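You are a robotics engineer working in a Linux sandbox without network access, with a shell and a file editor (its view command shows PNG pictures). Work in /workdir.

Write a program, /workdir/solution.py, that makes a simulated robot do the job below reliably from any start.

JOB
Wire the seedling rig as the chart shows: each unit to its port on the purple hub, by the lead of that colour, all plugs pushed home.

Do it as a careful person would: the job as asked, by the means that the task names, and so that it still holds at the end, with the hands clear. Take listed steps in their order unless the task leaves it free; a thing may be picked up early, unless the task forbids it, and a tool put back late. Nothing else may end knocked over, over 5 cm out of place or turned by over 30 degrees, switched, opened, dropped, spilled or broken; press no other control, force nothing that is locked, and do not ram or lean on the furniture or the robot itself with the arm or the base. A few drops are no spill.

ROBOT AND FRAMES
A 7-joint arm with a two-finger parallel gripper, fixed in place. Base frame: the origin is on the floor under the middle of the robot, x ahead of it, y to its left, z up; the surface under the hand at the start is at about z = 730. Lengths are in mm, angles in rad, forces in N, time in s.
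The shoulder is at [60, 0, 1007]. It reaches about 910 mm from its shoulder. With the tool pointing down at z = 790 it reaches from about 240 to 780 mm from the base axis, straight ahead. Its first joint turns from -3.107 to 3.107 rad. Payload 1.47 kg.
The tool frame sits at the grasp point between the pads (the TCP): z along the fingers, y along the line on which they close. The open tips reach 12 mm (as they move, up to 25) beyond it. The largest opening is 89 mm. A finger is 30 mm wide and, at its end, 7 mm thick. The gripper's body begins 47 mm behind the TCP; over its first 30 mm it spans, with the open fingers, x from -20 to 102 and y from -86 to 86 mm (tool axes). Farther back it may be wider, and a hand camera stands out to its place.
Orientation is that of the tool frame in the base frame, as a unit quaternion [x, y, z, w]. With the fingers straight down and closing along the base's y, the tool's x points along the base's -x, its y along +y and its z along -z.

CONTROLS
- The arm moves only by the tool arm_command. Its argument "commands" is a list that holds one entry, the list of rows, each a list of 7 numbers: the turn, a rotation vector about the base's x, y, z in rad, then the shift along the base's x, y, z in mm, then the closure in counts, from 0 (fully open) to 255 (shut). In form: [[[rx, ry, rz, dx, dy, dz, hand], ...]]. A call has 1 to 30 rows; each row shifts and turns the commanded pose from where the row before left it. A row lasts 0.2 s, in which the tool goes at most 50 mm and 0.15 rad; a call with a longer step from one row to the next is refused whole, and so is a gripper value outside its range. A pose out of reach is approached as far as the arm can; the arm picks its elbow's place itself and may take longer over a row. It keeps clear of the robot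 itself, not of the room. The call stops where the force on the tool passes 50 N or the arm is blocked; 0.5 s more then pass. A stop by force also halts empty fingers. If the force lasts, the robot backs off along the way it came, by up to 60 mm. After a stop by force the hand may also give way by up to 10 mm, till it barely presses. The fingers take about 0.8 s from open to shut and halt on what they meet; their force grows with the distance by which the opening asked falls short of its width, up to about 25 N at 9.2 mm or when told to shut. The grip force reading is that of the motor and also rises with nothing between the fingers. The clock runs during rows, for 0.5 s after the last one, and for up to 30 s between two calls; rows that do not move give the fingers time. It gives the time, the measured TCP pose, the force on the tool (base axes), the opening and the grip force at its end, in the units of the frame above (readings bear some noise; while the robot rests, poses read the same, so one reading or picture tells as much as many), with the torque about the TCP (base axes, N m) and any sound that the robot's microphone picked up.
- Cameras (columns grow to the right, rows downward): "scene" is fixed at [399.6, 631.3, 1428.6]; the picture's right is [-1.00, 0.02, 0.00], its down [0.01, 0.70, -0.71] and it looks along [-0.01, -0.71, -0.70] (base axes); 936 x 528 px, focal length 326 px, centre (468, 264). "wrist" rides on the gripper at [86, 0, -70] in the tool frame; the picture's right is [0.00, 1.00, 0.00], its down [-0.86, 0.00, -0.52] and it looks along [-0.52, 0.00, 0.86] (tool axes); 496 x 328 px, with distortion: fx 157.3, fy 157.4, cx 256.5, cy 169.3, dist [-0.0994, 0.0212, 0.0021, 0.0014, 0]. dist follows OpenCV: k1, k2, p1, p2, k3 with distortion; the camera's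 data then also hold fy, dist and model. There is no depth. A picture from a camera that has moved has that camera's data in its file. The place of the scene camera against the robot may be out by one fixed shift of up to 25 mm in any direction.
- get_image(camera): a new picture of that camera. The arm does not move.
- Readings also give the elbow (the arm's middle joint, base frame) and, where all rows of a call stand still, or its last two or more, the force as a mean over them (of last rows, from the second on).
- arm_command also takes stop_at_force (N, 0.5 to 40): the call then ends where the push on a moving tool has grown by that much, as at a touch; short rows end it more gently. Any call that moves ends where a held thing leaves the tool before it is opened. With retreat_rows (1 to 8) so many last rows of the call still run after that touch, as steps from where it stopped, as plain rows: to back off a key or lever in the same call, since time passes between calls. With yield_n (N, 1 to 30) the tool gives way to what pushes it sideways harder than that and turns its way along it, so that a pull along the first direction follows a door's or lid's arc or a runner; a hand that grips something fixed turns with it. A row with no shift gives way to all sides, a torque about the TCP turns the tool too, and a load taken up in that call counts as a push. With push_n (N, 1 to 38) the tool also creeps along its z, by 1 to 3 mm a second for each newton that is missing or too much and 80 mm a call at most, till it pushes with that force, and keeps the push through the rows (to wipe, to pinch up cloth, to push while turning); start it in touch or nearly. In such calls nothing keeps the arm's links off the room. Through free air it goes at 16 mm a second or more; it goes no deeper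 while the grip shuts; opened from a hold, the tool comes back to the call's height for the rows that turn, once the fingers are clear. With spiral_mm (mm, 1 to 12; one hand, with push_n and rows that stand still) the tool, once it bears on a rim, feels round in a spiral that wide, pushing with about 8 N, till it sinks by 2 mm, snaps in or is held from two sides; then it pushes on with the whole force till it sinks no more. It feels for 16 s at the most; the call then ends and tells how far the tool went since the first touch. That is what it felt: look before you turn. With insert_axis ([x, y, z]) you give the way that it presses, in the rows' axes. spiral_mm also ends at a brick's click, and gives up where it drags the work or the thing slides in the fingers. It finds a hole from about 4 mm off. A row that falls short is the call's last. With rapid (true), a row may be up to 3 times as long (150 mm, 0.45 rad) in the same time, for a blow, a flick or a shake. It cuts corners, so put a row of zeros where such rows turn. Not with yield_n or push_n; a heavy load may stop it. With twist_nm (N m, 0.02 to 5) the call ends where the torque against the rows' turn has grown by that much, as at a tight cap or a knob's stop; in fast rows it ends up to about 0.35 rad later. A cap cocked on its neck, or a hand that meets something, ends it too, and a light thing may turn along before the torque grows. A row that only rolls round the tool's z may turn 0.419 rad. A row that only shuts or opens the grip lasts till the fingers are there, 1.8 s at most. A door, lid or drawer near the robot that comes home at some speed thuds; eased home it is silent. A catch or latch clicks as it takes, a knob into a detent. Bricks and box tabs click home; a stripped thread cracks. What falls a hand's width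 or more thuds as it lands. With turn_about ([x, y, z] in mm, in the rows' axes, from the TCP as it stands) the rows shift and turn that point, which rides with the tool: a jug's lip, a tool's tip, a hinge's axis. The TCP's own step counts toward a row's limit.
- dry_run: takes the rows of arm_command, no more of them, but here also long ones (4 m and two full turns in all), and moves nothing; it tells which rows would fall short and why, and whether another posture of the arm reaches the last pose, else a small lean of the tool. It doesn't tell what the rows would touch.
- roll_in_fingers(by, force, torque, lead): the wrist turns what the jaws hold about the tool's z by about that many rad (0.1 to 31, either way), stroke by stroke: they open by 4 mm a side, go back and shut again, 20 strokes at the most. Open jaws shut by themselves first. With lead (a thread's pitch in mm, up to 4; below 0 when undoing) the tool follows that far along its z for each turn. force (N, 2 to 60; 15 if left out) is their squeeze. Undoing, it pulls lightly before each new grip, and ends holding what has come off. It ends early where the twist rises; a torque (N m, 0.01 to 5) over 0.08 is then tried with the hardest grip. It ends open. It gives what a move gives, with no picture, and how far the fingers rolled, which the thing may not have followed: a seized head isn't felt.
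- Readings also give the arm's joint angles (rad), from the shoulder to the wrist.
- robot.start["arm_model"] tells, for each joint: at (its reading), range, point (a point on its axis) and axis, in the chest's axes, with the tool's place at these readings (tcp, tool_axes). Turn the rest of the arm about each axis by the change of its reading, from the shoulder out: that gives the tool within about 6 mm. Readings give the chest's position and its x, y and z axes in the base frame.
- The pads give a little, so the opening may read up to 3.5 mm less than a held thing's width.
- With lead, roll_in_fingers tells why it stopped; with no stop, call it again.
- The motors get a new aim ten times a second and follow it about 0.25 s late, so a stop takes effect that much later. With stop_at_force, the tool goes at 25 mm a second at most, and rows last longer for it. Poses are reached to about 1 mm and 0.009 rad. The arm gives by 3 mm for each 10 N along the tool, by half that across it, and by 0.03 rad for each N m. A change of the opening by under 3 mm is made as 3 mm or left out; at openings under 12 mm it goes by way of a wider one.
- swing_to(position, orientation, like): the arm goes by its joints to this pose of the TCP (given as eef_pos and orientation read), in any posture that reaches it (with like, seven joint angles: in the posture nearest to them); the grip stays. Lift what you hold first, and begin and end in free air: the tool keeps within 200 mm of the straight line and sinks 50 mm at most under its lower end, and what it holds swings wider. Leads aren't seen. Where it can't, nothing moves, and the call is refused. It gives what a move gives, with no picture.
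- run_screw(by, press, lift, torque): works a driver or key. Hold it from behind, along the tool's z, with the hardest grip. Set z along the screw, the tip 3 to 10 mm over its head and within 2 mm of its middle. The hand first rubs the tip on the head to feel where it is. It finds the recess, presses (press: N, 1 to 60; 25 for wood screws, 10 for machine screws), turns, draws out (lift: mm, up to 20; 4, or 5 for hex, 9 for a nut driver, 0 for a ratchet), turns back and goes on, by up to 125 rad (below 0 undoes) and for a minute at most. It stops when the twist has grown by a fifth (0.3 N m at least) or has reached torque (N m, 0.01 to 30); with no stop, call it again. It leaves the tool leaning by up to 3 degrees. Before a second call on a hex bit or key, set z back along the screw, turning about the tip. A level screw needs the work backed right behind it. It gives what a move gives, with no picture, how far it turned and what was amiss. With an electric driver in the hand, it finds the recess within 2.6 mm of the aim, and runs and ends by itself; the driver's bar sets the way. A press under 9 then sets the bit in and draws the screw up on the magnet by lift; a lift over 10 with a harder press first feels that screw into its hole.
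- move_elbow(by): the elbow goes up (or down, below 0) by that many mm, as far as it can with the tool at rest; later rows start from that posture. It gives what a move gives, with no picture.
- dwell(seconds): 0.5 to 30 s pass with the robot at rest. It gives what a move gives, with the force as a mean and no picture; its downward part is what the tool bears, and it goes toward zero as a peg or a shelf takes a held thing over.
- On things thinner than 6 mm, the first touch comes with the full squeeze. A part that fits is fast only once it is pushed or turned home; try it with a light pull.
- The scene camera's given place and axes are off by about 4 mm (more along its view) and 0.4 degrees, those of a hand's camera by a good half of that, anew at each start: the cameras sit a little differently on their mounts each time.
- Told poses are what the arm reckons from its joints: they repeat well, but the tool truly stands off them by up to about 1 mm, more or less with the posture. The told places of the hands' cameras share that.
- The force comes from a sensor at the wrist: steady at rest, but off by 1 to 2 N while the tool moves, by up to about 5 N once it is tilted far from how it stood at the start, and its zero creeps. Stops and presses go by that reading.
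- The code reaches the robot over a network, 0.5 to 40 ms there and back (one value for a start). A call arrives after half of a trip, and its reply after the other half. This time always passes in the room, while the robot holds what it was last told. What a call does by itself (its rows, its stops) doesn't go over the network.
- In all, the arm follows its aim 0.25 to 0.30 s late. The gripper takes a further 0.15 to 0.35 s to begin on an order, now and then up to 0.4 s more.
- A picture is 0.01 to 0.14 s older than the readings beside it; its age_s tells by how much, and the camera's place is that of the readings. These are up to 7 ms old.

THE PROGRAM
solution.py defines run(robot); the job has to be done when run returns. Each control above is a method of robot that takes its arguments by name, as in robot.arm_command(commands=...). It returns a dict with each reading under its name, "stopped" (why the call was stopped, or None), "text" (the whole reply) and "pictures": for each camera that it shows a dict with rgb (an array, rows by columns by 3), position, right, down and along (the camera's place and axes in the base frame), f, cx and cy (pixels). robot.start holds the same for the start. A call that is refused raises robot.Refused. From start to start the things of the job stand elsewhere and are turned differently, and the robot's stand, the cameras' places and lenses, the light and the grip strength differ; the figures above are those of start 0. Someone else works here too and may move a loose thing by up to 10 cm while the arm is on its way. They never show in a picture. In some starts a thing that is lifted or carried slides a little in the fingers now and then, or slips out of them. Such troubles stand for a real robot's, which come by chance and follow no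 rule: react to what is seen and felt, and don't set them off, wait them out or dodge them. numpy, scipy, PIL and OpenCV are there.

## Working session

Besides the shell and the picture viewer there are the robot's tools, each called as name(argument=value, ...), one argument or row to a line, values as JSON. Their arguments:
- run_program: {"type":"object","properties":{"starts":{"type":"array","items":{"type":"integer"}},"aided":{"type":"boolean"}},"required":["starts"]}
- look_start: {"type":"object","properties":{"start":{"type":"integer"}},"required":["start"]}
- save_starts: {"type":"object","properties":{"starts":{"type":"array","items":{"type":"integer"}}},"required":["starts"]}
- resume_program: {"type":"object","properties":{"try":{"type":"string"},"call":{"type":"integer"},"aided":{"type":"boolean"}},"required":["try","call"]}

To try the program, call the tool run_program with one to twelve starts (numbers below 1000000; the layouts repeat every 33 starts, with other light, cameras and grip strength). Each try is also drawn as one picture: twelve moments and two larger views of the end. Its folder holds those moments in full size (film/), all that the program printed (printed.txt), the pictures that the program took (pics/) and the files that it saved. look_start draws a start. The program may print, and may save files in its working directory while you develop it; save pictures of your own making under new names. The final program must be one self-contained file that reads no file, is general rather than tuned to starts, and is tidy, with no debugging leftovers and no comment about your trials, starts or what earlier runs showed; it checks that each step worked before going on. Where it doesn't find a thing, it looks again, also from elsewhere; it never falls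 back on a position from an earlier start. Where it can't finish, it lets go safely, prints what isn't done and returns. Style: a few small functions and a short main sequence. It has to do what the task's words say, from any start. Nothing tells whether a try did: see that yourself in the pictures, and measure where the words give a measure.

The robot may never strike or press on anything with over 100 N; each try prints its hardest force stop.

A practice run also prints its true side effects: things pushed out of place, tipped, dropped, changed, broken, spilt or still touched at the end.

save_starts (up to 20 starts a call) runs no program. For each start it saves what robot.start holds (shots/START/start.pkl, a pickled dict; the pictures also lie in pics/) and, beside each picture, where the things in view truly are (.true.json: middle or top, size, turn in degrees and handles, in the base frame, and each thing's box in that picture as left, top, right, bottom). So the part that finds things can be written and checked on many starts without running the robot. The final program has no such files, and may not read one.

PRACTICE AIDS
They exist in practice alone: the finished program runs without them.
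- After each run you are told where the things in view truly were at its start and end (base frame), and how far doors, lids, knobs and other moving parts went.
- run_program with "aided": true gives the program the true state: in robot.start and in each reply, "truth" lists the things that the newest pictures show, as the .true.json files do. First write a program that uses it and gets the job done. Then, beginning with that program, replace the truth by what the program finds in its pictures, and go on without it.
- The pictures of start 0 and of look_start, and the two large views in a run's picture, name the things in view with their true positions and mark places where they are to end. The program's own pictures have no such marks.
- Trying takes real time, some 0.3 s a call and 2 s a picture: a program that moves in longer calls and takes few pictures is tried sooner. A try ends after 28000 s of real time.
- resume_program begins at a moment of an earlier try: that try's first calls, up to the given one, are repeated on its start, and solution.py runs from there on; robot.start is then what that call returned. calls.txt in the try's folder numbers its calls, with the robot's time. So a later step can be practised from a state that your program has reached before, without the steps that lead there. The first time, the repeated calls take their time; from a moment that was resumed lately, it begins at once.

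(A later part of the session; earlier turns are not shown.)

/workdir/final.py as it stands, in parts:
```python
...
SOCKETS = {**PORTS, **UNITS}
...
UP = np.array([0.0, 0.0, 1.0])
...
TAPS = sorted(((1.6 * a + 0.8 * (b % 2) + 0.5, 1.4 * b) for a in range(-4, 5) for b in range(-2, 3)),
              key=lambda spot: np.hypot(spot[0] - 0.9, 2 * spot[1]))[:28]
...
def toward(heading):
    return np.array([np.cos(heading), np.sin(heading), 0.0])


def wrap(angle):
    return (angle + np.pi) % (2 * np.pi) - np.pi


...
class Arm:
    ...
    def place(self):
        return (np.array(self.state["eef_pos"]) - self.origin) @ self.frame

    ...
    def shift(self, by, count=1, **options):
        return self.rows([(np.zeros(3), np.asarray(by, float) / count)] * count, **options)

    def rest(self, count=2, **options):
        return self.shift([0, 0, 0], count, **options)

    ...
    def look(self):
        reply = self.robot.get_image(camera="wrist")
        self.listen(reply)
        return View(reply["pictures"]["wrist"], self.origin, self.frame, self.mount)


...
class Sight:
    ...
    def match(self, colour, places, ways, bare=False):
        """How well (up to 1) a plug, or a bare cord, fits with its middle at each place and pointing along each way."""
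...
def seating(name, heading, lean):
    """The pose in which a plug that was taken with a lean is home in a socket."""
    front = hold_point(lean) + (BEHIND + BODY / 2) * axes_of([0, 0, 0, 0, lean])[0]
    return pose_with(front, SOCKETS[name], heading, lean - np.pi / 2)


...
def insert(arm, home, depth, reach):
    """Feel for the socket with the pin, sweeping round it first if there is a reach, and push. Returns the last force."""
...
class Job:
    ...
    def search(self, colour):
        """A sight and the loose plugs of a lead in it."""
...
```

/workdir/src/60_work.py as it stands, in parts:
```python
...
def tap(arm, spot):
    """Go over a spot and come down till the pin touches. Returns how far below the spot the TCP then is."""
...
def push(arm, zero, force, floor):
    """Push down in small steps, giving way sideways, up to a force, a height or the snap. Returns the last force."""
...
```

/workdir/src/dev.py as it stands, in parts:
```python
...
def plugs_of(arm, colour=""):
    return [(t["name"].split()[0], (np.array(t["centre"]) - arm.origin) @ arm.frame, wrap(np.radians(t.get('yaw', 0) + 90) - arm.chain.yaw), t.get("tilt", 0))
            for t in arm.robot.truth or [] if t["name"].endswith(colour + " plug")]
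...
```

View /workdir/runs/018_start7/film.png

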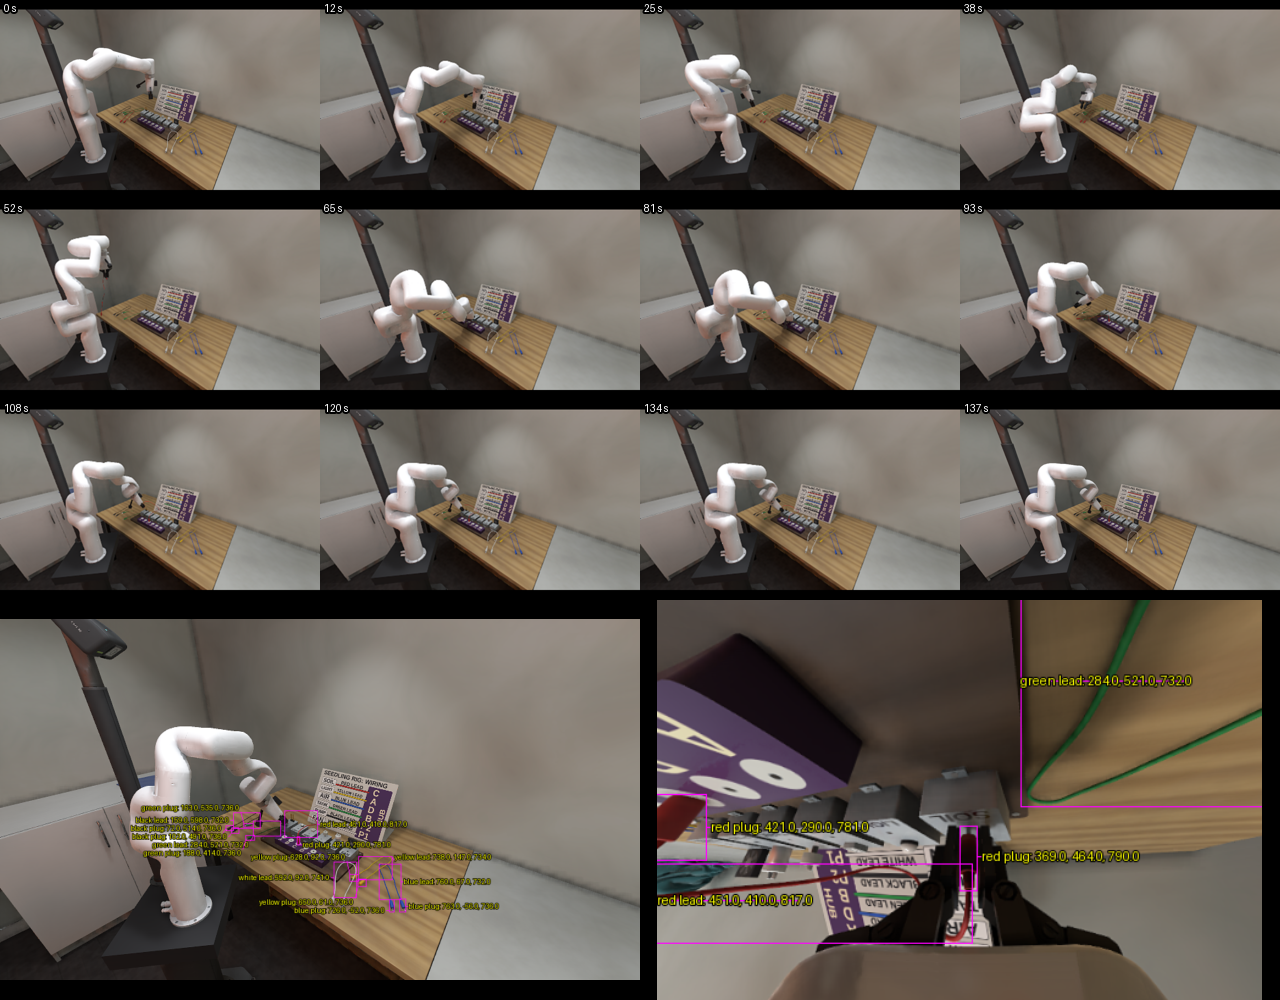

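```bash
cd /workdir; cat > v/e2.py <<'E'
def tilt(arm, name):
    arm.look()
    return [(np.round((c - SOCKETS[name]), 1).tolist(), tl) for n, c, h, tl in plugs_of(arm) if np.linalg.norm((c - SOCKETS[name])[:2]) < 15]
def experiment(arm):
    name, depth = "SOIL", 14
    pose = arm.pose
    home = seating(name, pose[3], np.radians(58))
    ahead, aside, rim = toward(home[3]), toward(home[3] + np.pi / 2), home[:3] + depth * UP
    arm.rest(3)
    zero, deck, arm.snapped = arm.force, tap(arm, rim + 6.5 * aside), False
    rim[2] -= deck
    show = lambda tag="": print(tag, f"a{(arm.place-rim)@ahead:.1f} b{(arm.place-rim)@aside:.1f} in{rim[2]-arm.place[2]:.1f} Fa{(arm.force-zero)@ahead:.1f} Fb{(arm.force-zero)@aside:.1f} Fz{(arm.force-zero)[2]:.1f}", "SNAP" * arm.snapped)
    for a, b in TAPS:
        if tap(arm, rim + a * ahead + b * aside) > 0.7:
            push(arm, zero, 8, rim[2] - depth - 2)
            break
    show("8N"); print(tilt(arm, name))
    arm.shift(1.0 * UP); show("eased")
    for sign in (1, -1):
        for _ in range(16):
            arm.shift(sign * 1.2 * ahead); show()
            if -sign * (arm.force - zero) @ ahead > 6: break
        print(tilt(arm, name))
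E
python v/mk.py 016_start7 255 v/e2.py
```

```text
(no output)
```

resume_program(
  try="016_start7",
  call=77,
  aided=true,
)

```text
start 7: the program ran to its end; ended at 157 s after 53 calls; force stops 0; side effects: seedling red lead a is still touched; picture: runs/019_start7/film.png
truly, at the start (base frame, mm): red lead middle [219.0, 482.0, 733.0]; red plug middle [156.0, 375.0, 736.0], turned 158.0 degrees; red plug middle [192.0, 362.0, 736.0], turned 159.0 degrees; yellow lead middle [738.0, 147.0, 734.0]; yellow plug middle [628.0, 92.0, 736.0], turned 124.0 degrees; yellow plug middle [650.0, 61.0, 736.0], turned 128.0 degrees; blue lead middle [760.0, 67.0, 732.0]; blue plug middle [726.0, -52.0, 736.0], turned 170.0 degrees; blue plug middle [763.0, -56.0, 736.0], turned 175.0 degrees; green lead middle [283.0, 567.0, 732.0]; green plug middle [164.0, 535.0, 736.0], turned 115.0 degrees; green plug middle [180.0, 501.0, 736.0], turned 118.0 degrees; black lead middle [159.0, 598.0, 732.0]; black plug middle [72.0, 514.0, 736.0], turned 143.0 degrees; black plug middle [102.0, 491.0, 736.0], turned 143.0 degrees; white lead middle [592.0, 92.0, 741.0]
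truly, at the end (base frame, mm): red lead middle [442.0, 409.0, 821.0]; red plug middle [372.0, 465.0, 789.0], turned 95.0 degrees; red plug middle [421.0, 290.0, 781.0], turned 158.0 degrees; yellow lead middle [738.0, 147.0, 734.0]; yellow plug middle [628.0, 92.0, 736.0], turned 124.0 degrees; yellow plug middle [650.0, 61.0, 736.0], turned 128.0 degrees; blue lead middle [760.0, 67.0, 732.0]; blue plug middle [726.0, -52.0, 736.0], turned 170.0 degrees; blue plug middle [763.0, -56.0, 736.0], turned 175.0 degrees; green lead middle [284.0, 521.0, 732.0]; green plug middle [163.0, 535.0, 736.0], turned 113.0 degrees; green plug middle [188.0, 414.0, 736.0], turned 131.0 degrees; black lead middle [159.0, 598.0, 732.0]; black plug middle [72.0, 514.0, 736.0], turned 143.0 degrees; black plug middle [102.0, 491.0, 736.0], turned 143.0 degrees; white lead middle [592.0, 92.0, 741.0]
8N a3.3 b1.4 in3.6 Fa0.6 Fb1.8 Fz8.4 
[([-3.6, -0.9, 21.0], 9)]
eased a3.2 b1.5 in3.5 Fa-0.4 Fb1.0 Fz5.8 
 a3.3 b1.4 in3.5 Fa-1.7 Fb1.1 Fz5.1 
 a4.4 b1.2 in3.8 Fa-2.8 Fb0.6 Fz4.4 
 a5.8 b1.1 in4.1 Fa-2.9 Fb0.3 Fz4.7 
 a7.3 b1.1 in4.4 Fa-2.2 Fb0.3 Fz4.8 
 a9.1 b1.2 in5.0 Fa-2.2 Fb0.6 Fz5.0 
 a10.1 b1.3 in5.0 Fa-1.6 Fb0.1 Fz4.3 
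 a12.3 b1.4 in5.5 Fa-2.0 Fb-0.5 Fz2.6 
 a13.4 b1.5 in6.1 Fa-2.0 Fb-0.5 Fz1.9 
 a14.1 b1.4 in6.5 Fa-2.3 Fb-0.7 Fz1.8 
 a15.7 b1.9 in6.5 Fa-2.2 Fb-1.0 Fz1.0 
 a16.4 b1.9 in6.5 Fa-2.5 Fb-0.9 Fz1.2 
 a18.2 b1.8 in6.1 Fa-1.6 Fb-0.1 Fz1.2 
 a19.0 b1.6 in6.6 Fa-1.3 Fb-0.4 Fz1.9 
 a21.5 b2.2 in6.9 Fa-0.4 Fb-0.1 Fz0.7 
 a22.5 b1.8 in6.9 Fa-0.2 Fb-0.0 Fz0.6 
 a24.0 b2.0 in6.8 Fa-0.1 Fb0.2 Fz0.2 
[]
 a22.7 b1.8 in6.8 Fa0.2 Fb-0.0 Fz0.1 
 a21.6 b2.5 in6.9 Fa0.2 Fb-0.0 Fz-0.0 
 a20.0 b2.0 in7.0 Fa-0.3 Fb-0.1 Fz0.5 
 a18.3 b1.8 in6.8 Fa-0.0 Fb-0.1 Fz0.3 
 a17.6 b2.4 in7.1 Fa-0.1 Fb0.0 Fz0.4 
 a16.1 b2.0 in7.1 Fa0.1 Fb0.2 Fz-0.1 
 a15.1 b2.0 in7.1 Fa0.8 Fb0.1 Fz0.6 
 a13.5 b2.1 in6.8 Fa0.5 Fb0.1 Fz0.4 
 a12.7 b2.2 in7.0 Fa0.4 Fb0.0 Fz0.4 
 a11.2 b1.8 in6.9 Fa0.2 Fb-0.1 Fz0.2 
 a9.7 b1.9 in7.0 Fa0.2 Fb0.1 Fz0.4 
 a9.0 b2.5 in6.6 Fa0.2 Fb0.1 Fz0.2 
 a7.2 b2.1 in6.8 Fa0.1 Fb-0.1 Fz-0.2 
 a5.5 b1.6 in7.1 Fa0.2 Fb-0.3 Fz-0.0 
 a4.9 b2.4 in7.0 Fa0.4 Fb-0.1 Fz0.2 
 a4.1 b1.5 in7.0 Fa0.3 Fb-0.2 Fz0.1 
[([-2.2, -0.9, 19.0], 40)]
```

```bash
cd /workdir; cat > v/t15.py <<'E'
import sys,re,ast,glob,numpy as np
sys.path.insert(0,'/workdir')
import final as S
rows=[]
for run in sorted(glob.glob(f'/workdir/runs/{sys.argv[1]}_start*')):
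    cur=None; first=False; out=[]
    def flush():
        if cur and cur['push']:
            P=np.array([p for p,_,_ in cur['push']]); F=np.array([f for _,f,_ in cur['push']]); L=np.array([l for *_,l in cur['push']])
            ah=S.toward(cur['h']); sd=S.toward(cur['h']+np.pi/2); off=P[:,:3]-cur['home'][:3]
            at8=L[np.argmax(F[:,2]>8)]
            out.append((cur['name'],cur['colour'],round(np.degrees(cur['lean'])),cur['tilt'],cur['ea'],off[0]@ah,off[-1]@ah,off[-1]@sd,at8,L[-1],F[-1,2],cur['snap'],cur['deck']))
    for l in open(run+'/log.txt'):
        if l.startswith(('PLAN','DRAW','SHIFT','nudge','MEND','search')):
            flush(); cur=None
            if l.startswith('PLAN'):
                w=l.split(); colour,name=w[1:3]; lean=min(S.LEANS,key=lambda x:abs(np.degrees(x)-float(w[w.index('lean')+1]))); first=True
        elif l.startswith('hover') and first:
            first=False; h=float(re.search(r'\[([-\d.]+),',l)[1]); m=re.search(r'err\(a([-\d.]+).*tilt(\d+) dir([-\d.]+)',l)
            cur=dict(name=name,colour=colour,lean=lean,h=h,home=S.seating(name,h,lean),push=[],snap=False,tilt=(int(m[2])*np.cos(float(m[3])) if m else np.nan),ea=float(m[1]) if m else np.nan)
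        elif cur and l.startswith('deck'): cur['deck']=float(l.split()[1])
        elif cur and l.startswith('tap'): cur['push']=[]
        elif cur and l.startswith('push'):
            m=re.match(r'push (\[.*?\]) (\[.*?\]) left (\S+)',l); cur['push'].append((ast.literal_eval(m[1]),ast.literal_eval(m[2]),float(m[3])))
        elif cur and l.startswith('EVENT') and 'snap' in l: cur['snap']=True
    flush()
    good=[o for o in out if o[11] and o[10]<15.5]
    print(run.split('_')[-1], 'clean a_end', np.round([o[6] for o in good],1).tolist())
    rows+=[(run.split('_')[-1],*o) for o in out]
G=np.array([r[3:] for r in rows if r[12] and r[11]<15.5],float)
print('lean tilt ea a0 aend bend at8 left F snap deck'); print(np.nanmean(G,0).round(1)); print(np.nanstd(G,0).round(1)); print('at8',np.percentile(G[:,6],[5,50,90,97,100]))
for ln in (58,52,45,38,30): print(ln,(G[:,0]==ln).sum(),np.nanmean(G[G[:,0]==ln],0).round(1)[1:6] if (G[:,0]==ln).any() else '')
ok=~np.isnan(G[:,1]); print('corr',np.corrcoef(G[ok][:,[1,2,3,4,10]].T).round(2))
for r in rows:
    if not(r[12] and r[11]<15.5): print(r[:4],np.round(r[4:],1).tolist())
E
python v/t15.py 016
```

```text
start0 clean a_end [1.0, 1.0, 1.3, 1.4, 0.9, 1.1, 1.8, 1.2, 0.7]
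start1 clean a_end [-113.3, 0.8, 0.2, 0.5, 1.2, -0.5, 0.3, 1.1, 0.5]
start12 clean a_end [-0.5, -0.1, -0.5, -0.2, -0.0, -0.4, 1.0, 0.2, 1.4, 2.3]
start14 clean a_end [1.7, 0.7, 1.3, 1.7, 1.2, 0.8, 0.9, 1.7, -0.2, 1.5, 1.0]
start15 clean a_end [0.2, 1.3, 0.6, 0.2, 0.4, 0.7, 1.0, 0.9, -111.8, 0.5, 1.2, 0.6, 1.1]
start21 clean a_end [0.6, 1.1, 0.8, -111.7, 1.0, 0.8, 0.8, -0.1, 1.8, 1.4]
start24 clean a_end [1.0, 0.6, 0.3, 1.1, 0.7, 1.5, 1.2, 1.2, 1.7, 2.2]
start3 clean a_end [1.8, 2.1, 1.7, 2.0, 1.0, 1.5, -0.3, 2.0, 2.5, 1.0]
start30 clean a_end [1.3, 1.1, 1.5, 2.4, 0.8, 0.8, 2.3, 1.1, 1.4, 1.7, 0.9]
start31 clean a_end [0.9, -1.0, 0.3, 1.7, 0.5, 1.8, 0.7, 1.8, -0.0, 0.6]
start5 clean a_end [0.4, 0.5, 1.5, 0.8, 0.9, -0.0, 1.1, 0.4, 1.7, -0.1]
start7 clean a_end [1.1, -0.9, 1.6, 0.6, -114.2, -0.4, 1.5, 0.7]
lean tilt ea a0 aend bend at8 left F snap deck
[52.4  0.3 -0.5 -3.4 -2.8 -0.   7.4  2.  10.3  1.   0.1]
[ 6.5  1.3  0.6 20.1 20.3 20.8  0.4  0.5  1.7  0.   1.2]
at8 [6.9  7.4  7.9  8.14 8.6 ]
58 45 [ 0.6 -0.4 -2.2 -1.7  2.5]
52 60 [ 0.  -0.5 -5.4 -4.8 -2. ]
45 5 [ 0.2 -0.8  0.5  1.1  0.2]
38 7 [ 1.3 -0.5  0.2  1.1  0.1]
30 4 [ 1.  -0.6  0.4  0.9 -0.4]
corr [[ 1.    0.15  0.13  0.14  0.07]
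 [ 0.15  1.    0.1   0.09  0.09]
 [ 0.13  0.1   1.    1.   -0.08]
 [ 0.14  0.09  1.    1.   -0.09]
 [ 0.07  0.09 -0.08 -0.09  1.  ]]
('start0', 'C', 'red', 30) [0.0, -0.6, 0.3, 1.2, 0.9, 7.3, 5.5, 24.0, 0.0, -0.4]
('start0', 'D', 'blue', 58) [6.9, -0.1, -0.9, -0.3, 0.6, 10.8, 7.0, 20.7, 0.0, 0.2]
('start0', 'P2', 'black', 58) [3.8, 1.1, 0.8, 1.0, 0.4, 8.3, 5.4, 20.9, 0.0, 0.2]
('start1', 'C', 'red', 38) [1.0, -0.4, -0.4, 0.7, 0.5, 7.6, 3.4, 22.3, 0.0, -0.0]
('start1', 'B', 'green', 38) [1.0, -0.2, 0.6, 1.3, 1.1, 7.9, 4.4, 20.2, 0.0, -0.3]
('start1', 'TANK', 'green', 58) [-1.0, 1.3, -111.3, -112.5, 101.0, 5.8, 2.0, 19.8, 1.0, 1.5]
('start1', 'P1', 'white', 45) [nan, nan, 1.1, 0.3, 0.1, 4.6, 3.1, 20.4, 0.0, -1.8]
('start1', 'D', 'blue', 45) [1.0, 0.3, -0.5, 0.0, 0.5, 7.8, 6.0, 20.7, 0.0, -0.1]
('start12', 'A', 'yellow', 52) [4.0, 0.8, 2.6, -10.8, 1.4, 12.2, 0.1, 20.5, 0.0, -0.0]
('start12', 'TANK', 'green', 52) [1.8, 0.1, -1.0, -0.4, -0.3, 7.3, 2.4, 17.5, 1.0, 1.9]
('start12', 'AIR', 'blue', 52) [0.8, -0.7, 0.3, 0.4, -0.4, 7.1, 3.2, 16.0, 1.0, 1.1]
('start14', 'D', 'blue', 52) [1.0, -1.0, 0.5, 0.9, 0.0, 7.2, 0.8, 23.3, 0.0, -0.1]
('start15', 'FAN', 'white', 52) [nan, nan, 2.2, 3.6, -0.2, 9.1, 5.7, 20.7, 0.0, -0.1]
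('start15', 'FAN', 'white', 58) [nan, nan, -1.3, -9.0, -2.4, 7.9, -0.1, 14.6, 0.0, 0.1]
('start15', 'P2', 'black', 58) [1.7, 0.7, -4.5, -15.1, -0.5, 7.8, -0.5, 11.5, 0.0, -3.3]
('start15', 'FAN', 'white', 58) [nan, nan, 1.2, 1.7, 0.2, 7.5, 3.5, 20.3, 0.0, 3.1]
('start21', 'A', 'yellow', 30) [2.0, -0.3, 0.4, 0.6, 0.2, 7.5, 4.5, 21.4, 0.0, -1.4]
('start21', 'B', 'green', 58) [6.9, 0.1, -3.9, -1.0, -0.2, 11.5, 8.1, 20.5, 0.0, 1.1]
('start21', 'FAN', 'white', 52) [nan, nan, 1.4, -9.0, 3.6, 8.3, -0.7, 17.2, 0.0, -3.8]
('start21', 'D', 'blue', 58) [5.9, -0.2, -1.9, 0.5, -0.6, 8.7, 3.1, 20.9, 0.0, 0.5]
('start24', 'SOIL', 'red', 52) [2.9, 2.1, 2.0, 3.1, -0.6, 12.6, 5.6, 21.0, 0.0, 0.2]
('start24', 'P1', 'white', 30) [nan, nan, 0.8, 1.9, -0.2, 7.9, 4.7, 21.7, 0.0, 0.9]
('start3', 'A', 'yellow', 58) [1.0, -0.4, 1.1, 1.4, -0.2, 7.2, 2.8, 19.0, 1.0, -1.7]
('start3', 'D', 'blue', 58) [3.0, -0.2, 0.1, 0.7, -1.0, 7.5, 3.5, 20.3, 0.0, 0.6]
('start3', 'PUMP', 'black', 58) [1.8, -0.9, 1.0, 1.5, -1.4, 7.8, 1.2, 17.8, 1.0, -1.1]
('start3', 'PUMP', 'black', 58) [13.7, 1.1, 5.3, 7.2, -1.8, 9.0, 6.5, 20.4, 0.0, 1.6]
('start30', 'C', 'red', 38) [1.0, -0.4, 0.8, 1.8, -0.1, 7.3, 2.2, 15.6, 1.0, -0.9]
('start31', 'A', 'yellow', 38) [1.0, -0.2, -0.1, 1.1, 0.0, 7.2, 4.2, 24.3, 0.0, -1.8]
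('start31', 'B', 'green', 58) [3.0, -0.1, -0.2, 0.5, 0.9, 7.5, 0.5, 20.2, 0.0, 0.9]
('start31', 'AIR', 'blue', 52) [2.6, -0.2, -0.4, 1.1, 0.4, 7.1, 0.7, 22.5, 0.0, 0.0]
('start5', 'TANK', 'green', 52) [1.4, -0.3, 0.7, 1.2, 0.1, 7.1, 2.5, 16.7, 1.0, -1.1]
('start5', 'P1', 'white', 30) [nan, nan, 1.7, 2.1, 0.3, 7.5, 5.5, 21.0, 0.0, 1.8]
('start7', 'SOIL', 'red', 58) [5.8, 1.0, 1.7, 1.0, 1.6, 11.9, 7.8, 20.5, 0.0, 1.6]
('start7', 'LIGHT', 'yellow', 45) [3.9, 3.6, -5.1, -4.0, 2.1, 8.5, 3.5, 20.2, 0.0, 1.0]
('start7', 'B', 'green', 38) [1.0, -1.1, 0.8, 1.6, 1.4, 7.0, 3.2, 20.8, 0.0, -0.1]
('start7', 'FAN', 'white', 52) [-1.3, -0.8, 2.8, 2.0, 1.3, 7.0, 2.9, 20.9, 0.0, 2.1]
('start7', 'FAN', 'white', 52) [-5.8, 2.8, 1.7, 7.1, 1.4, 9.0, 4.9, 20.2, 0.0, 4.0]
('start7', 'D', 'blue', 45) [1.0, -0.7, 0.2, 1.1, 1.0, 7.9, 4.2, 20.8, 0.0, 0.1]
```

```bash
cd /workdir; cat > v/e2.py <<'E'
def tilt(arm, name):
    arm.look()
    return [(np.round((c - SOCKETS[name]), 1).tolist(), tl, round(float(wrap(h - arm.pose[3])), 1)) for n, c, h, tl in plugs_of(arm) if np.linalg.norm((c - SOCKETS[name])[:2]) < 15]
def experiment(arm):
    name, depth = "SOIL", 14
    home = seating(name, np.pi - 0.3, np.radians(58))
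    ahead, aside, rim = toward(home[3]), toward(home[3] + np.pi / 2), home[:3] + depth * UP
    arm.rest(3)
    zero, deck, arm.snapped = arm.force, tap(arm, rim + 6.5 * aside), False
    rim[2] -= deck
    show = lambda tag="": print(tag, f"a{(arm.place-rim)@ahead:.1f} b{(arm.place-rim)@aside:.1f} in{rim[2]-arm.place[2]:.1f} Fa{(arm.force-zero)@ahead:.1f} Fb{(arm.force-zero)@aside:.1f} Fz{(arm.force-zero)[2]:.1f}", "SNAP" * arm.snapped, end=" | ")
    for a, b in TAPS:
        if tap(arm, rim + a * ahead + b * aside) > 0.7:
            push(arm, zero, 8, rim[2] - depth - 2)
            break
    show("8N"); print(tilt(arm, name))
    for k in range(8):
        load = arm.force - zero
        arm.shift(-0.9 * ahead + np.clip(0.2 * load @ aside, -.8, .8) * aside + np.clip(0.3 * (load[2] - 7), -1.3, 0.5) * UP); show()
        if k % 2: print(tilt(arm, name))
    for k in range(14):
        load = arm.force - zero
        arm.shift(np.clip(0.2 * load @ aside, -.8, .8) * aside - UP); show()
        if arm.snapped or load[2] > 19: break
    print(tilt(arm, name))
E
python v/mk.py 016_start7 255 v/e2.py
```

```text
(no output)
```

resume_program(
  try="016_start7",
  call=77,
  aided=true,
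)

```text
start 7: the program ran to its end; ended at 152 s after 47 calls; force stops 0; side effects: seedling red lead a is still touched; picture: runs/020_start7/film.png
truly, at the start (base frame, mm): red lead middle [219.0, 482.0, 733.0]; red plug middle [156.0, 375.0, 736.0], turned 158.0 degrees; red plug middle [192.0, 362.0, 736.0], turned 159.0 degrees; yellow lead middle [738.0, 147.0, 734.0]; yellow plug middle [628.0, 92.0, 736.0], turned 124.0 degrees; yellow plug middle [650.0, 61.0, 736.0], turned 128.0 degrees; blue lead middle [760.0, 67.0, 732.0]; blue plug middle [726.0, -52.0, 736.0], turned 170.0 degrees; blue plug middle [763.0, -56.0, 736.0], turned 175.0 degrees; green lead middle [283.0, 567.0, 732.0]; green plug middle [164.0, 535.0, 736.0], turned 115.0 degrees; green plug middle [180.0, 501.0, 736.0], turned 118.0 degrees; black lead middle [159.0, 598.0, 732.0]; black plug middle [72.0, 514.0, 736.0], turned 143.0 degrees; black plug middle [102.0, 491.0, 736.0], turned 143.0 degrees; white lead middle [592.0, 92.0, 741.0]
truly, at the end (base frame, mm): red lead middle [461.0, 408.0, 807.0]; red plug middle [376.0, 467.0, 786.0], turned 88.0 degrees; red plug middle [421.0, 290.0, 781.0], turned 158.0 degrees; yellow lead middle [738.0, 147.0, 734.0]; yellow plug middle [628.0, 92.0, 736.0], turned 124.0 degrees; yellow plug middle [650.0, 61.0, 736.0], turned 128.0 degrees; blue lead middle [760.0, 67.0, 732.0]; blue plug middle [726.0, -52.0, 736.0], turned 170.0 degrees; blue plug middle [763.0, -56.0, 736.0], turned 175.0 degrees; green lead middle [284.0, 521.0, 732.0]; green plug middle [163.0, 535.0, 736.0], turned 113.0 degrees; green plug middle [188.0, 414.0, 736.0], turned 131.0 degrees; black lead middle [159.0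, 598.0, 732.0]; black plug middle [72.0, 514.0, 736.0], turned 143.0 degrees; black plug middle [102.0, 491.0, 736.0], turned 143.0 degrees; white lead middle [592.0, 92.0, 741.0]
8N a1.9 b1.2 in4.7 Fa0.8 Fb0.7 Fz8.7  | [([-2.2, -0.9, 20.0], 7, -0.6)]
 a1.7 b1.3 in4.7 Fa2.1 Fb0.3 Fz8.7  |  a1.5 b1.4 in4.8 Fa2.9 Fb0.1 Fz8.6  | [([-2.2, -0.9, 20.0], 6, -0.6)]
 a0.3 b1.5 in7.0 Fa0.5 Fb-0.7 Fz3.7  |  a-0.5 b1.8 in7.1 Fa2.1 Fb0.1 Fz6.1  | [([-1.5, -1.6, 18.0], 2, -0.6)]
 a-0.5 b1.8 in7.2 Fa1.8 Fb-0.1 Fz6.1  |  a-0.9 b1.8 in7.5 Fa2.8 Fb0.1 Fz6.5  | [([-0.1, -1.6, 17.0], 2, -0.6)]
 a-2.3 b1.4 in8.2 Fa3.0 Fb0.2 Fz6.0  |  a-2.3 b1.4 in8.2 Fa3.0 Fb0.1 Fz6.1  | [([0.6, -2.3, 17.0], 1, -0.5)]
 a-2.5 b1.4 in8.5 Fa3.6 Fb0.7 Fz7.9  |  a-2.5 b1.4 in8.5 Fa4.2 Fb0.8 Fz8.5  |  a-2.7 b1.3 in8.6 Fa4.8 Fb1.3 Fz9.8  |  a-2.7 b1.4 in8.7 Fa4.3 Fb1.0 Fz10.9  |  a-3.1 b1.4 in8.5 Fa5.1 Fb1.4 Fz12.5  |  a-3.4 b1.5 in8.6 Fa6.6 Fb1.3 Fz14.1  |  a-3.4 b1.4 in8.7 Fa6.7 Fb2.3 Fz15.7  |  a-3.5 b1.5 in8.8 Fa7.0 Fb1.5 Fz16.9  |  a-3.6 b1.5 in9.1 Fa7.7 Fb1.7 Fz18.4  |  a-3.8 b1.5 in9.3 Fa8.5 Fb2.3 Fz19.9  |  a-3.9 b1.6 in9.4 Fa7.4 Fb0.9 Fz19.6  | [([2.1, -2.3, 16.0], 5, -0.5)]
```

```bash
cd /workdir; for r in 0 3 5 1 21 7 15; do echo == $r; grep -E "^(search|LOST|DRAW|hang|PLAN|SHIFT|TROUBLE)" runs/016_start$r/log.txt | grep -B3 "^LOST" | grep -E "^search" | sed -E "s/\.0//g" | cut -c1-150 | head -12; done
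```

```text
== 0
search yellow 22 [-130, -150] ['(-69.5,-172.3,6 h-19 s0.96)'] T(-69,-175,6 t90)
== 3
search yellow 25 [-130, -150] ['(-60.4,-104.9,6 h-1.67 s0.91)'] T(-61,-107,6 t90)
search green 41 [-100, -160] [] T(-112,310,6 t90) T(-123,303,6 t90)
search green 42 [-60, 470] [] T(-112,310,6 t90) T(-123,303,6 t90)
search green 43 [-60, -450] [] T(-112,310,6 t90) T(-123,303,6 t90)
== 5
search yellow 21 [-80, 300] [] T(-44,-112,18 t90)
search yellow 22 [-80, -300] [] T(-44,-112,18 t90)
search yellow 23 [-90, 0] [] T(-44,-112,18 t90)
search yellow 26 [-130, -150] ['(-75.1,-125.6,6 h-1.83 s0.98)'] T(-76,-129,6 t90)
search black 67 [-80, 300] [] T(-62,99,6 t90)
search black 68 [-80, -300] [] T(-62,99,6 t90)
search black 69 [-90, 0] ['(-61.9,100.6,6 h1.70 s0.85)'] T(-62,99,6 t90)
search black 74 [-80, 300] [] T(-64,134,6 t90)
search black 75 [-80, -300] [] T(-64,134,6 t90)
search black 76 [-90, 0] ['(-64,136,6 h1.67 s0.88)'] T(-64,134,6 t90)
search black 80 [-130, 150] ['(-73.4,128.8,6 h1.81 s0.90)'] T(-74,128,6 t90)
search black 83 [-130, 150] ['(-77.2,85.7,6 h1.77 s0.94)'] T(-77,84,6 t90)
== 1
search red 16 [-128, -221] ['(-127.7,-221.8,6 h2.90 s0.97)'] T(-129,-222,7 t83)
search green 49 [-133, 336] ['(-132.6,337.2,6 h1.86 s0.96)'] T(-132,338,6 t90)
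== 21
search green 38 [-126, -264] ['(-125.7,-264.1,6 h-2.29 s0.97)'] T(-127,-265,12 t70)
== 7
search blue 58 [-153, -238] ['(-152.5,-237.4,6 h-2.20 s0.94)'] T(-155,-241,6 t90)
== 15
search white 44 [-130, 282] [] 
search white 45 [-80, -300] [] 
search white 46 [-90, 0] [] 
search white 54 [-100, -160] [] 
search white 55 [-60, 470] [] 
search white 56 [-60, -450] [] 
search white 64 [-100, -160] [] 
search white 65 [-60, 470] [] 
search white 66 [-60, -450] [] 
search white 76 [-80, 300] [] 
search white 77 [-80, -300] [] 
search white 78 [-90, 0] [] 
```

```bash
cd /workdir; cat > v/t16.py <<'E'
import sys,re,glob,numpy as np
rows={}
for run in sorted(glob.glob(f'/workdir/runs/{sys.argv[1]}_start*')):
    want=None
    for l in open(run+'/log.txt'):
        w=l.split()
        if l.startswith('PLAN') and float(w[-1])!=0: want=(w[1],w[2],float(w[-1]),'')
        elif l.startswith('DRAW') and w[-1]=='True': want=(w[2],w[3],float(w[4]),'re')
        elif l.startswith('TROUBLE'): want=None
        elif l.startswith('hang') and want: hang=[float(x) for x in re.search(r'\[(.*?)\]',l)[1].split(',')]
        elif l.startswith('search') and want and w[1]==want[0]:
            m=re.search(r'T\((-?\d+),(-?\d+),(\d+)',l) or re.search(r"\['\((-?\d+)\.\d,(-?\d+)\.\d,(\d+)",l)
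            if m: rows.setdefault((want[1],want[2],want[3]),[]).append(f"({m[1]},{m[2]}|{hang[0]:.0f})"); want=None
for k in sorted(rows): print(k,' '.join(rows[k]))
E
python v/t16.py 016
```

```text
('A', -150.0, '') (-69,-175|-168) (-121,-176|-168) (-102,-146|-134) (-136,-114|-169) (-94,-109|-168) (-83,-75|-169) (-119,-125|-169) (-61,-107|-168) (-155,-84|-168) (-131,-102|-169) (-44,-112|-169) (-104,-241|-169)
('A', -150.0, 're') (-70,-153|-130) (-112,-117|-130) (-76,-129|-131) (-116,-111|-130)
('B', -194.0, '') (-102,-258|-169) (-103,-274|-169) (-108,-260|-167) (-109,-247|-167) (-127,-264|-168) (-131,-137|-135) (-90,-207|-169) (-116,-253|-168) (-90,-280|-170)
('B', 326.0, '') (-86,409|-168) (-97,289|-168) (-128,265|-169)
('B', 326.0, 're') (-85,302|-130) (-108,308|-131)
('C', -238.0, '') (-132,-221|-134) (-75,-269|-134) (-117,-219|-134)
('C', 282.0, '') (-94,230|-169) (-134,339|-134) (-95,314|-168) (-135,279|-168) (-95,269|-168) (-131,277|-169) (-103,291|-169) (-126,281|-169) (-120,327|-134)
('C', 282.0, 're') (-86,273|-130)
('D', -282.0, '') (-140,-218|-169) (-106,-172|-169) (-88,-254|-169)
('D', 238.0, '') (-121,312|-134) (-162,279|-170) (-125,300|-167) (-122,300|-170) (-112,311|-134) (-124,178|-134) (-102,313|-134) (-104,314|-135) (-108,289|-135)
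('D', 238.0, 're') (-121,123|-130)
('P1', -326.0, 're') (-91,-265|-129)
('P1', 194.0, '') (-103,273|-167) (-96,153|-168) (-136,159|-167) (-109,261|-134) (-58,281|-134) (-131,230|-168) (-112,255|-135) (-104,250|-167) (-93,182|-135) (-107,249|-134) (-117,126|-167) (-107,242|-168)
('P2', 150.0, '') (-128,216|-135) (-126,211|-134) (-111,136|-135) (-149,118|-169) (-103,170|-170) (-127,157|-169) (-78,60|-168) (-96,210|-169) (-113,30|-168) (-99,106|-170) (-62,99|-168) (-154,30|-134)
('P2', 150.0, 're') (-64,134|-130) (-74,128|-129) (-77,84|-130) (-76,137|-130) (-73,137|-130) (-89,101|-130)
```

```bash
cd /workdir; for r in 0 12; do grep -A22 "^PLAN black P2" runs/016_start$r/log.txt | head -24 | sed -E 's/t [0-9.]+ real [0-9]+//; s/F \[[^]]*\]//' | cut -c1-150; done; cat v/t13.py | head -30
```

```text
PLAN black P2 (-130.3,389.9,6 h-2.18 s0.95) lean 52 mess 0.0 land 150.0
  #577 swing    [334.2, 389.1, 891.8]  w 23.5 q [0.57, 1.19, 1.0, 0.82, -0.6, 2.32, -2.76]  
  #578 arm_c 3   [333.6, 388.7, 807.2]  w 23.5 q [0.53, 1.3, 1.0, 0.91, -0.68, 2.18, -2.75]  
  #579 pic wrist 56 
close (-129.9,390.3,6 h-2.18 s0.94) true(-130.3,390.3,6.0 h-2.18 tilt90)
  #580 arm_c 1   [334.0, 389.5, 807.7]  w 16.8 q [0.54, 1.3, 1.0, 0.91, -0.68, 2.18, -2.75]  
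  #581 arm_c 2   [334.1, 390.4, 772.8]  w 16.8 q [0.55, 1.35, 0.97, 0.9, -0.7, 2.13, -2.77]  
  #582 arm_c 13 {'stop_at_force': 3}  [333.9, 390.0, 757.2]  w 16.8 q [0.56, 1.38, 0.96, 0.89, -0.71, 2.11, -2.77]  stopped in row 13: the force on th
touch [-0.43, -0.06, -0.85]
  #583 arm_c 1   [335.2, 389.9, 758.7]  w 16.8 q [0.56, 1.37, 0.96, 0.89, -0.71, 2.11, -2.78]  
  #584 arm_c 1   [335.1, 389.8, 758.5]  w 12.0 q [0.56, 1.38, 0.96, 0.89, -0.71, 2.11, -2.78]  
  #585 arm_c 21   [285.8, 216.1, 1169.7]  w 12.0 q [-0.68, 0.49, 1.91, 1.49, -0.26, 2.27, -2.7]  
  #586 pic scene 57 
hang [-168.1, 230.4, 439.7, -2.3, 0.5] 57 black(-173,225,412 t67) black(-86,239,32 t9)
  #587 arm_c 18   [286.6, -104.2, 960.0]  w 12.0 q [-1.49, 1.6, 2.22, 2.38, -0.93, 2.5, -2.84]  
TROUBLE black the arm can't bring the plug there
  #588 arm_c 1   [286.5, -104.1, 960.0]  w 23.5 q [-1.49, 1.6, 2.22, 2.39, -0.93, 2.5, -2.84] thud 
EVENT #588 thud 
  #589 arm_c 2   [291.9, -100.4, 969.0]  w 23.5 q [-1.47, 1.57, 2.23, 2.35, -0.91, 2.5, -2.83]  
  #590 arm_c 2   [293.9, -99.3, 1029.4]  w 23.5 q [-1.38, 1.48, 2.33, 2.19, -0.79, 2.58, -2.79]  
  #591 swing_to REFUSED it found no way there; nothing moved
  #592 arm_c 2   [295.7, -98.8, 1089.4]  w 23.5 q [-1.29, 1.37, 2.41, 2.0, -0.7, 2.67, -2.75]  
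  #593 swing_to REFUSED it found no way there; nothing moved
--
PLAN black P2 (-66.2,487.1,6 h3.01 s0.96) lean 30 mess 0.0 land 150.0
  #713 swing    [18.2, 612.3, 893.3]  w 24.1 q [1.49, 0.95, -0.02, 0.85, 0.39, 1.71, -2.33]  
  #714 arm_c 3   [17.3, 613.3, 810.3]  w 24.1 q [1.49, 1.01, 0.01, 0.98, 0.38, 1.53, -2.39]  
  #715 pic wrist 65 
close (-65.1,487.5,6 h2.98 s0.89) true(-65.1,488.5,6.1 h3.00 tilt90)
  #716 arm_c 1   [17.5, 612.5, 809.2]  w 16.8 q [1.49, 1.01, 0.01, 0.98, 0.38, 1.53, -2.39]  
  #717 arm_c 2   [18.0, 613.4, 776.0]  w 16.8 q [1.51, 1.04, -0.03, 1.02, 0.42, 1.46, -2.4]  
  #718 arm_c 1   [18.0, 612.9, 773.6]  w 16.8 q [1.51, 1.04, -0.03, 1.03, 0.42, 1.45, -2.4]  
  #719 arm_c 1   [18.5, 613.0, 774.8]  w 16.8 q [1.51, 1.02, -0.03, 1.05, 0.42, 1.43, -2.41]  
  #720 arm_c 1   [18.3, 614.2, 774.6]  w 16.8 q [1.5, 1.04, -0.03, 1.03, 0.42, 1.44, -2.41]  
  #721 arm_c 13 {'stop_at_force': 3}  [18.3, 613.7, 758.0]  w 16.8 q [1.5, 1.06, -0.02, 1.03, 0.42, 1.42, -2.42]  stopped in row 13: the force on the 
touch [0.41, 0.13, -1.79]
  #722 arm_c 1   [18.1, 613.2, 758.8]  w 16.8 q [1.5, 1.06, -0.02, 1.04, 0.42, 1.42, -2.42]  
  #723 arm_c 1   [17.7, 613.1, 759.3]  w 11.9 q [1.5, 1.06, -0.02, 1.03, 0.41, 1.43, -2.41]  
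  #724 arm_c 24   [119.0, 351.8, 1169.5]  w 11.9 q [1.61, -0.34, -0.15, 1.79, -0.05, 1.7, -1.67]  
  #725 pic scene 66 
hang [-168.6, 229.6, 439.6, 2.3, 0.0] 66 black(-167,227,414 t61) black(-87,85,52 t13)
  #726 arm_c 18   [345.4, 125.2, 960.4]  w 11.9 q [1.28, -0.74, -0.73, 2.53, -0.5, 1.26, -2.26]  
  #727 arm_c 12   [387.3, 138.5, 820.4]  w 11.9 q [1.34, -0.18, -0.96, 2.63, -0.25, 0.64, -1.77]  
  #728 arm_c 11 {'stop_at_force': 3}  [386.5, 138.4, 771.0]  w 11.9 q [1.4, 0.09, -0.96, 2.66, 0.18, 0.45, -2.09]  
TROUBLE black the arm can't bring the plug there
  #729 arm_c 1   [386.5, 138.3, 770.9]  w 24.1 q [1.4, 0.09, -0.96, 2.66, 0.18, 0.45, -2.09]  
  #730 arm_c 7   [386.5, 137.6, 890.6]  w 24.1 q [1.27, -0.41, -0.85, 2.55, -0.39, 0.93, -1.65]  
--
import pickle,sys,re,numpy as np,glob,collections
sys.path.insert(0,'/workdir')
import final as S
np.set_printoptions(precision=2,suppress=True,linewidth=150)
rng=np.random.default_rng(0); cnt=collections.Counter()
for s in (0,3,7,14,24,31,1,5):
    st=pickle.load(open(f'shots/{s}/start.pkl','rb')); d=pickle.load(open(f'runs/013_start{s}/data.pkl','rb'))
    class R: start=st
    a=S.Arm(R); a.origin,a.frame=d['origin'],d['frame']; a.chain=S.Chain(st,a.origin,a.frame); c=a.chain
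    qs=[eval(m) for m in re.findall(r' q (\[[^]]*\])',open(f'runs/013_start{s}/log.txt').read())]
    qs=np.array(qs); tcp,tool=c.forward(qs)[:2]; keep=np.flatnonzero(tcp[:,2]>140); keep=np.r_[keep[-3:],rng.choice(keep,12)]
    targets=[]
    for spot in S.Job.TOUR[:5]:
        pose=S.aloft(S.pose_with(np.array([86.0,0,-70]),np.array([*spot,250.]),0,0.2)); f=S.best_posture(a,pose)
        if f: targets.append((pose,f[1]))
    for i in keep:
        ax=tool[i]; pose=np.array([*tcp[i],np.arctan2(ax[0,1],-ax[1,1]),np.arctan2(ax[2,0],-ax[2,2])])
        for t in targets:
            r=next(S.routes(c,((pose,qs[i]),t)),None); cnt[None if r is None else (r[0],len(r[1]))]+=1
            if r is None: print(s,qs[i],pose)
print(cnt)
```

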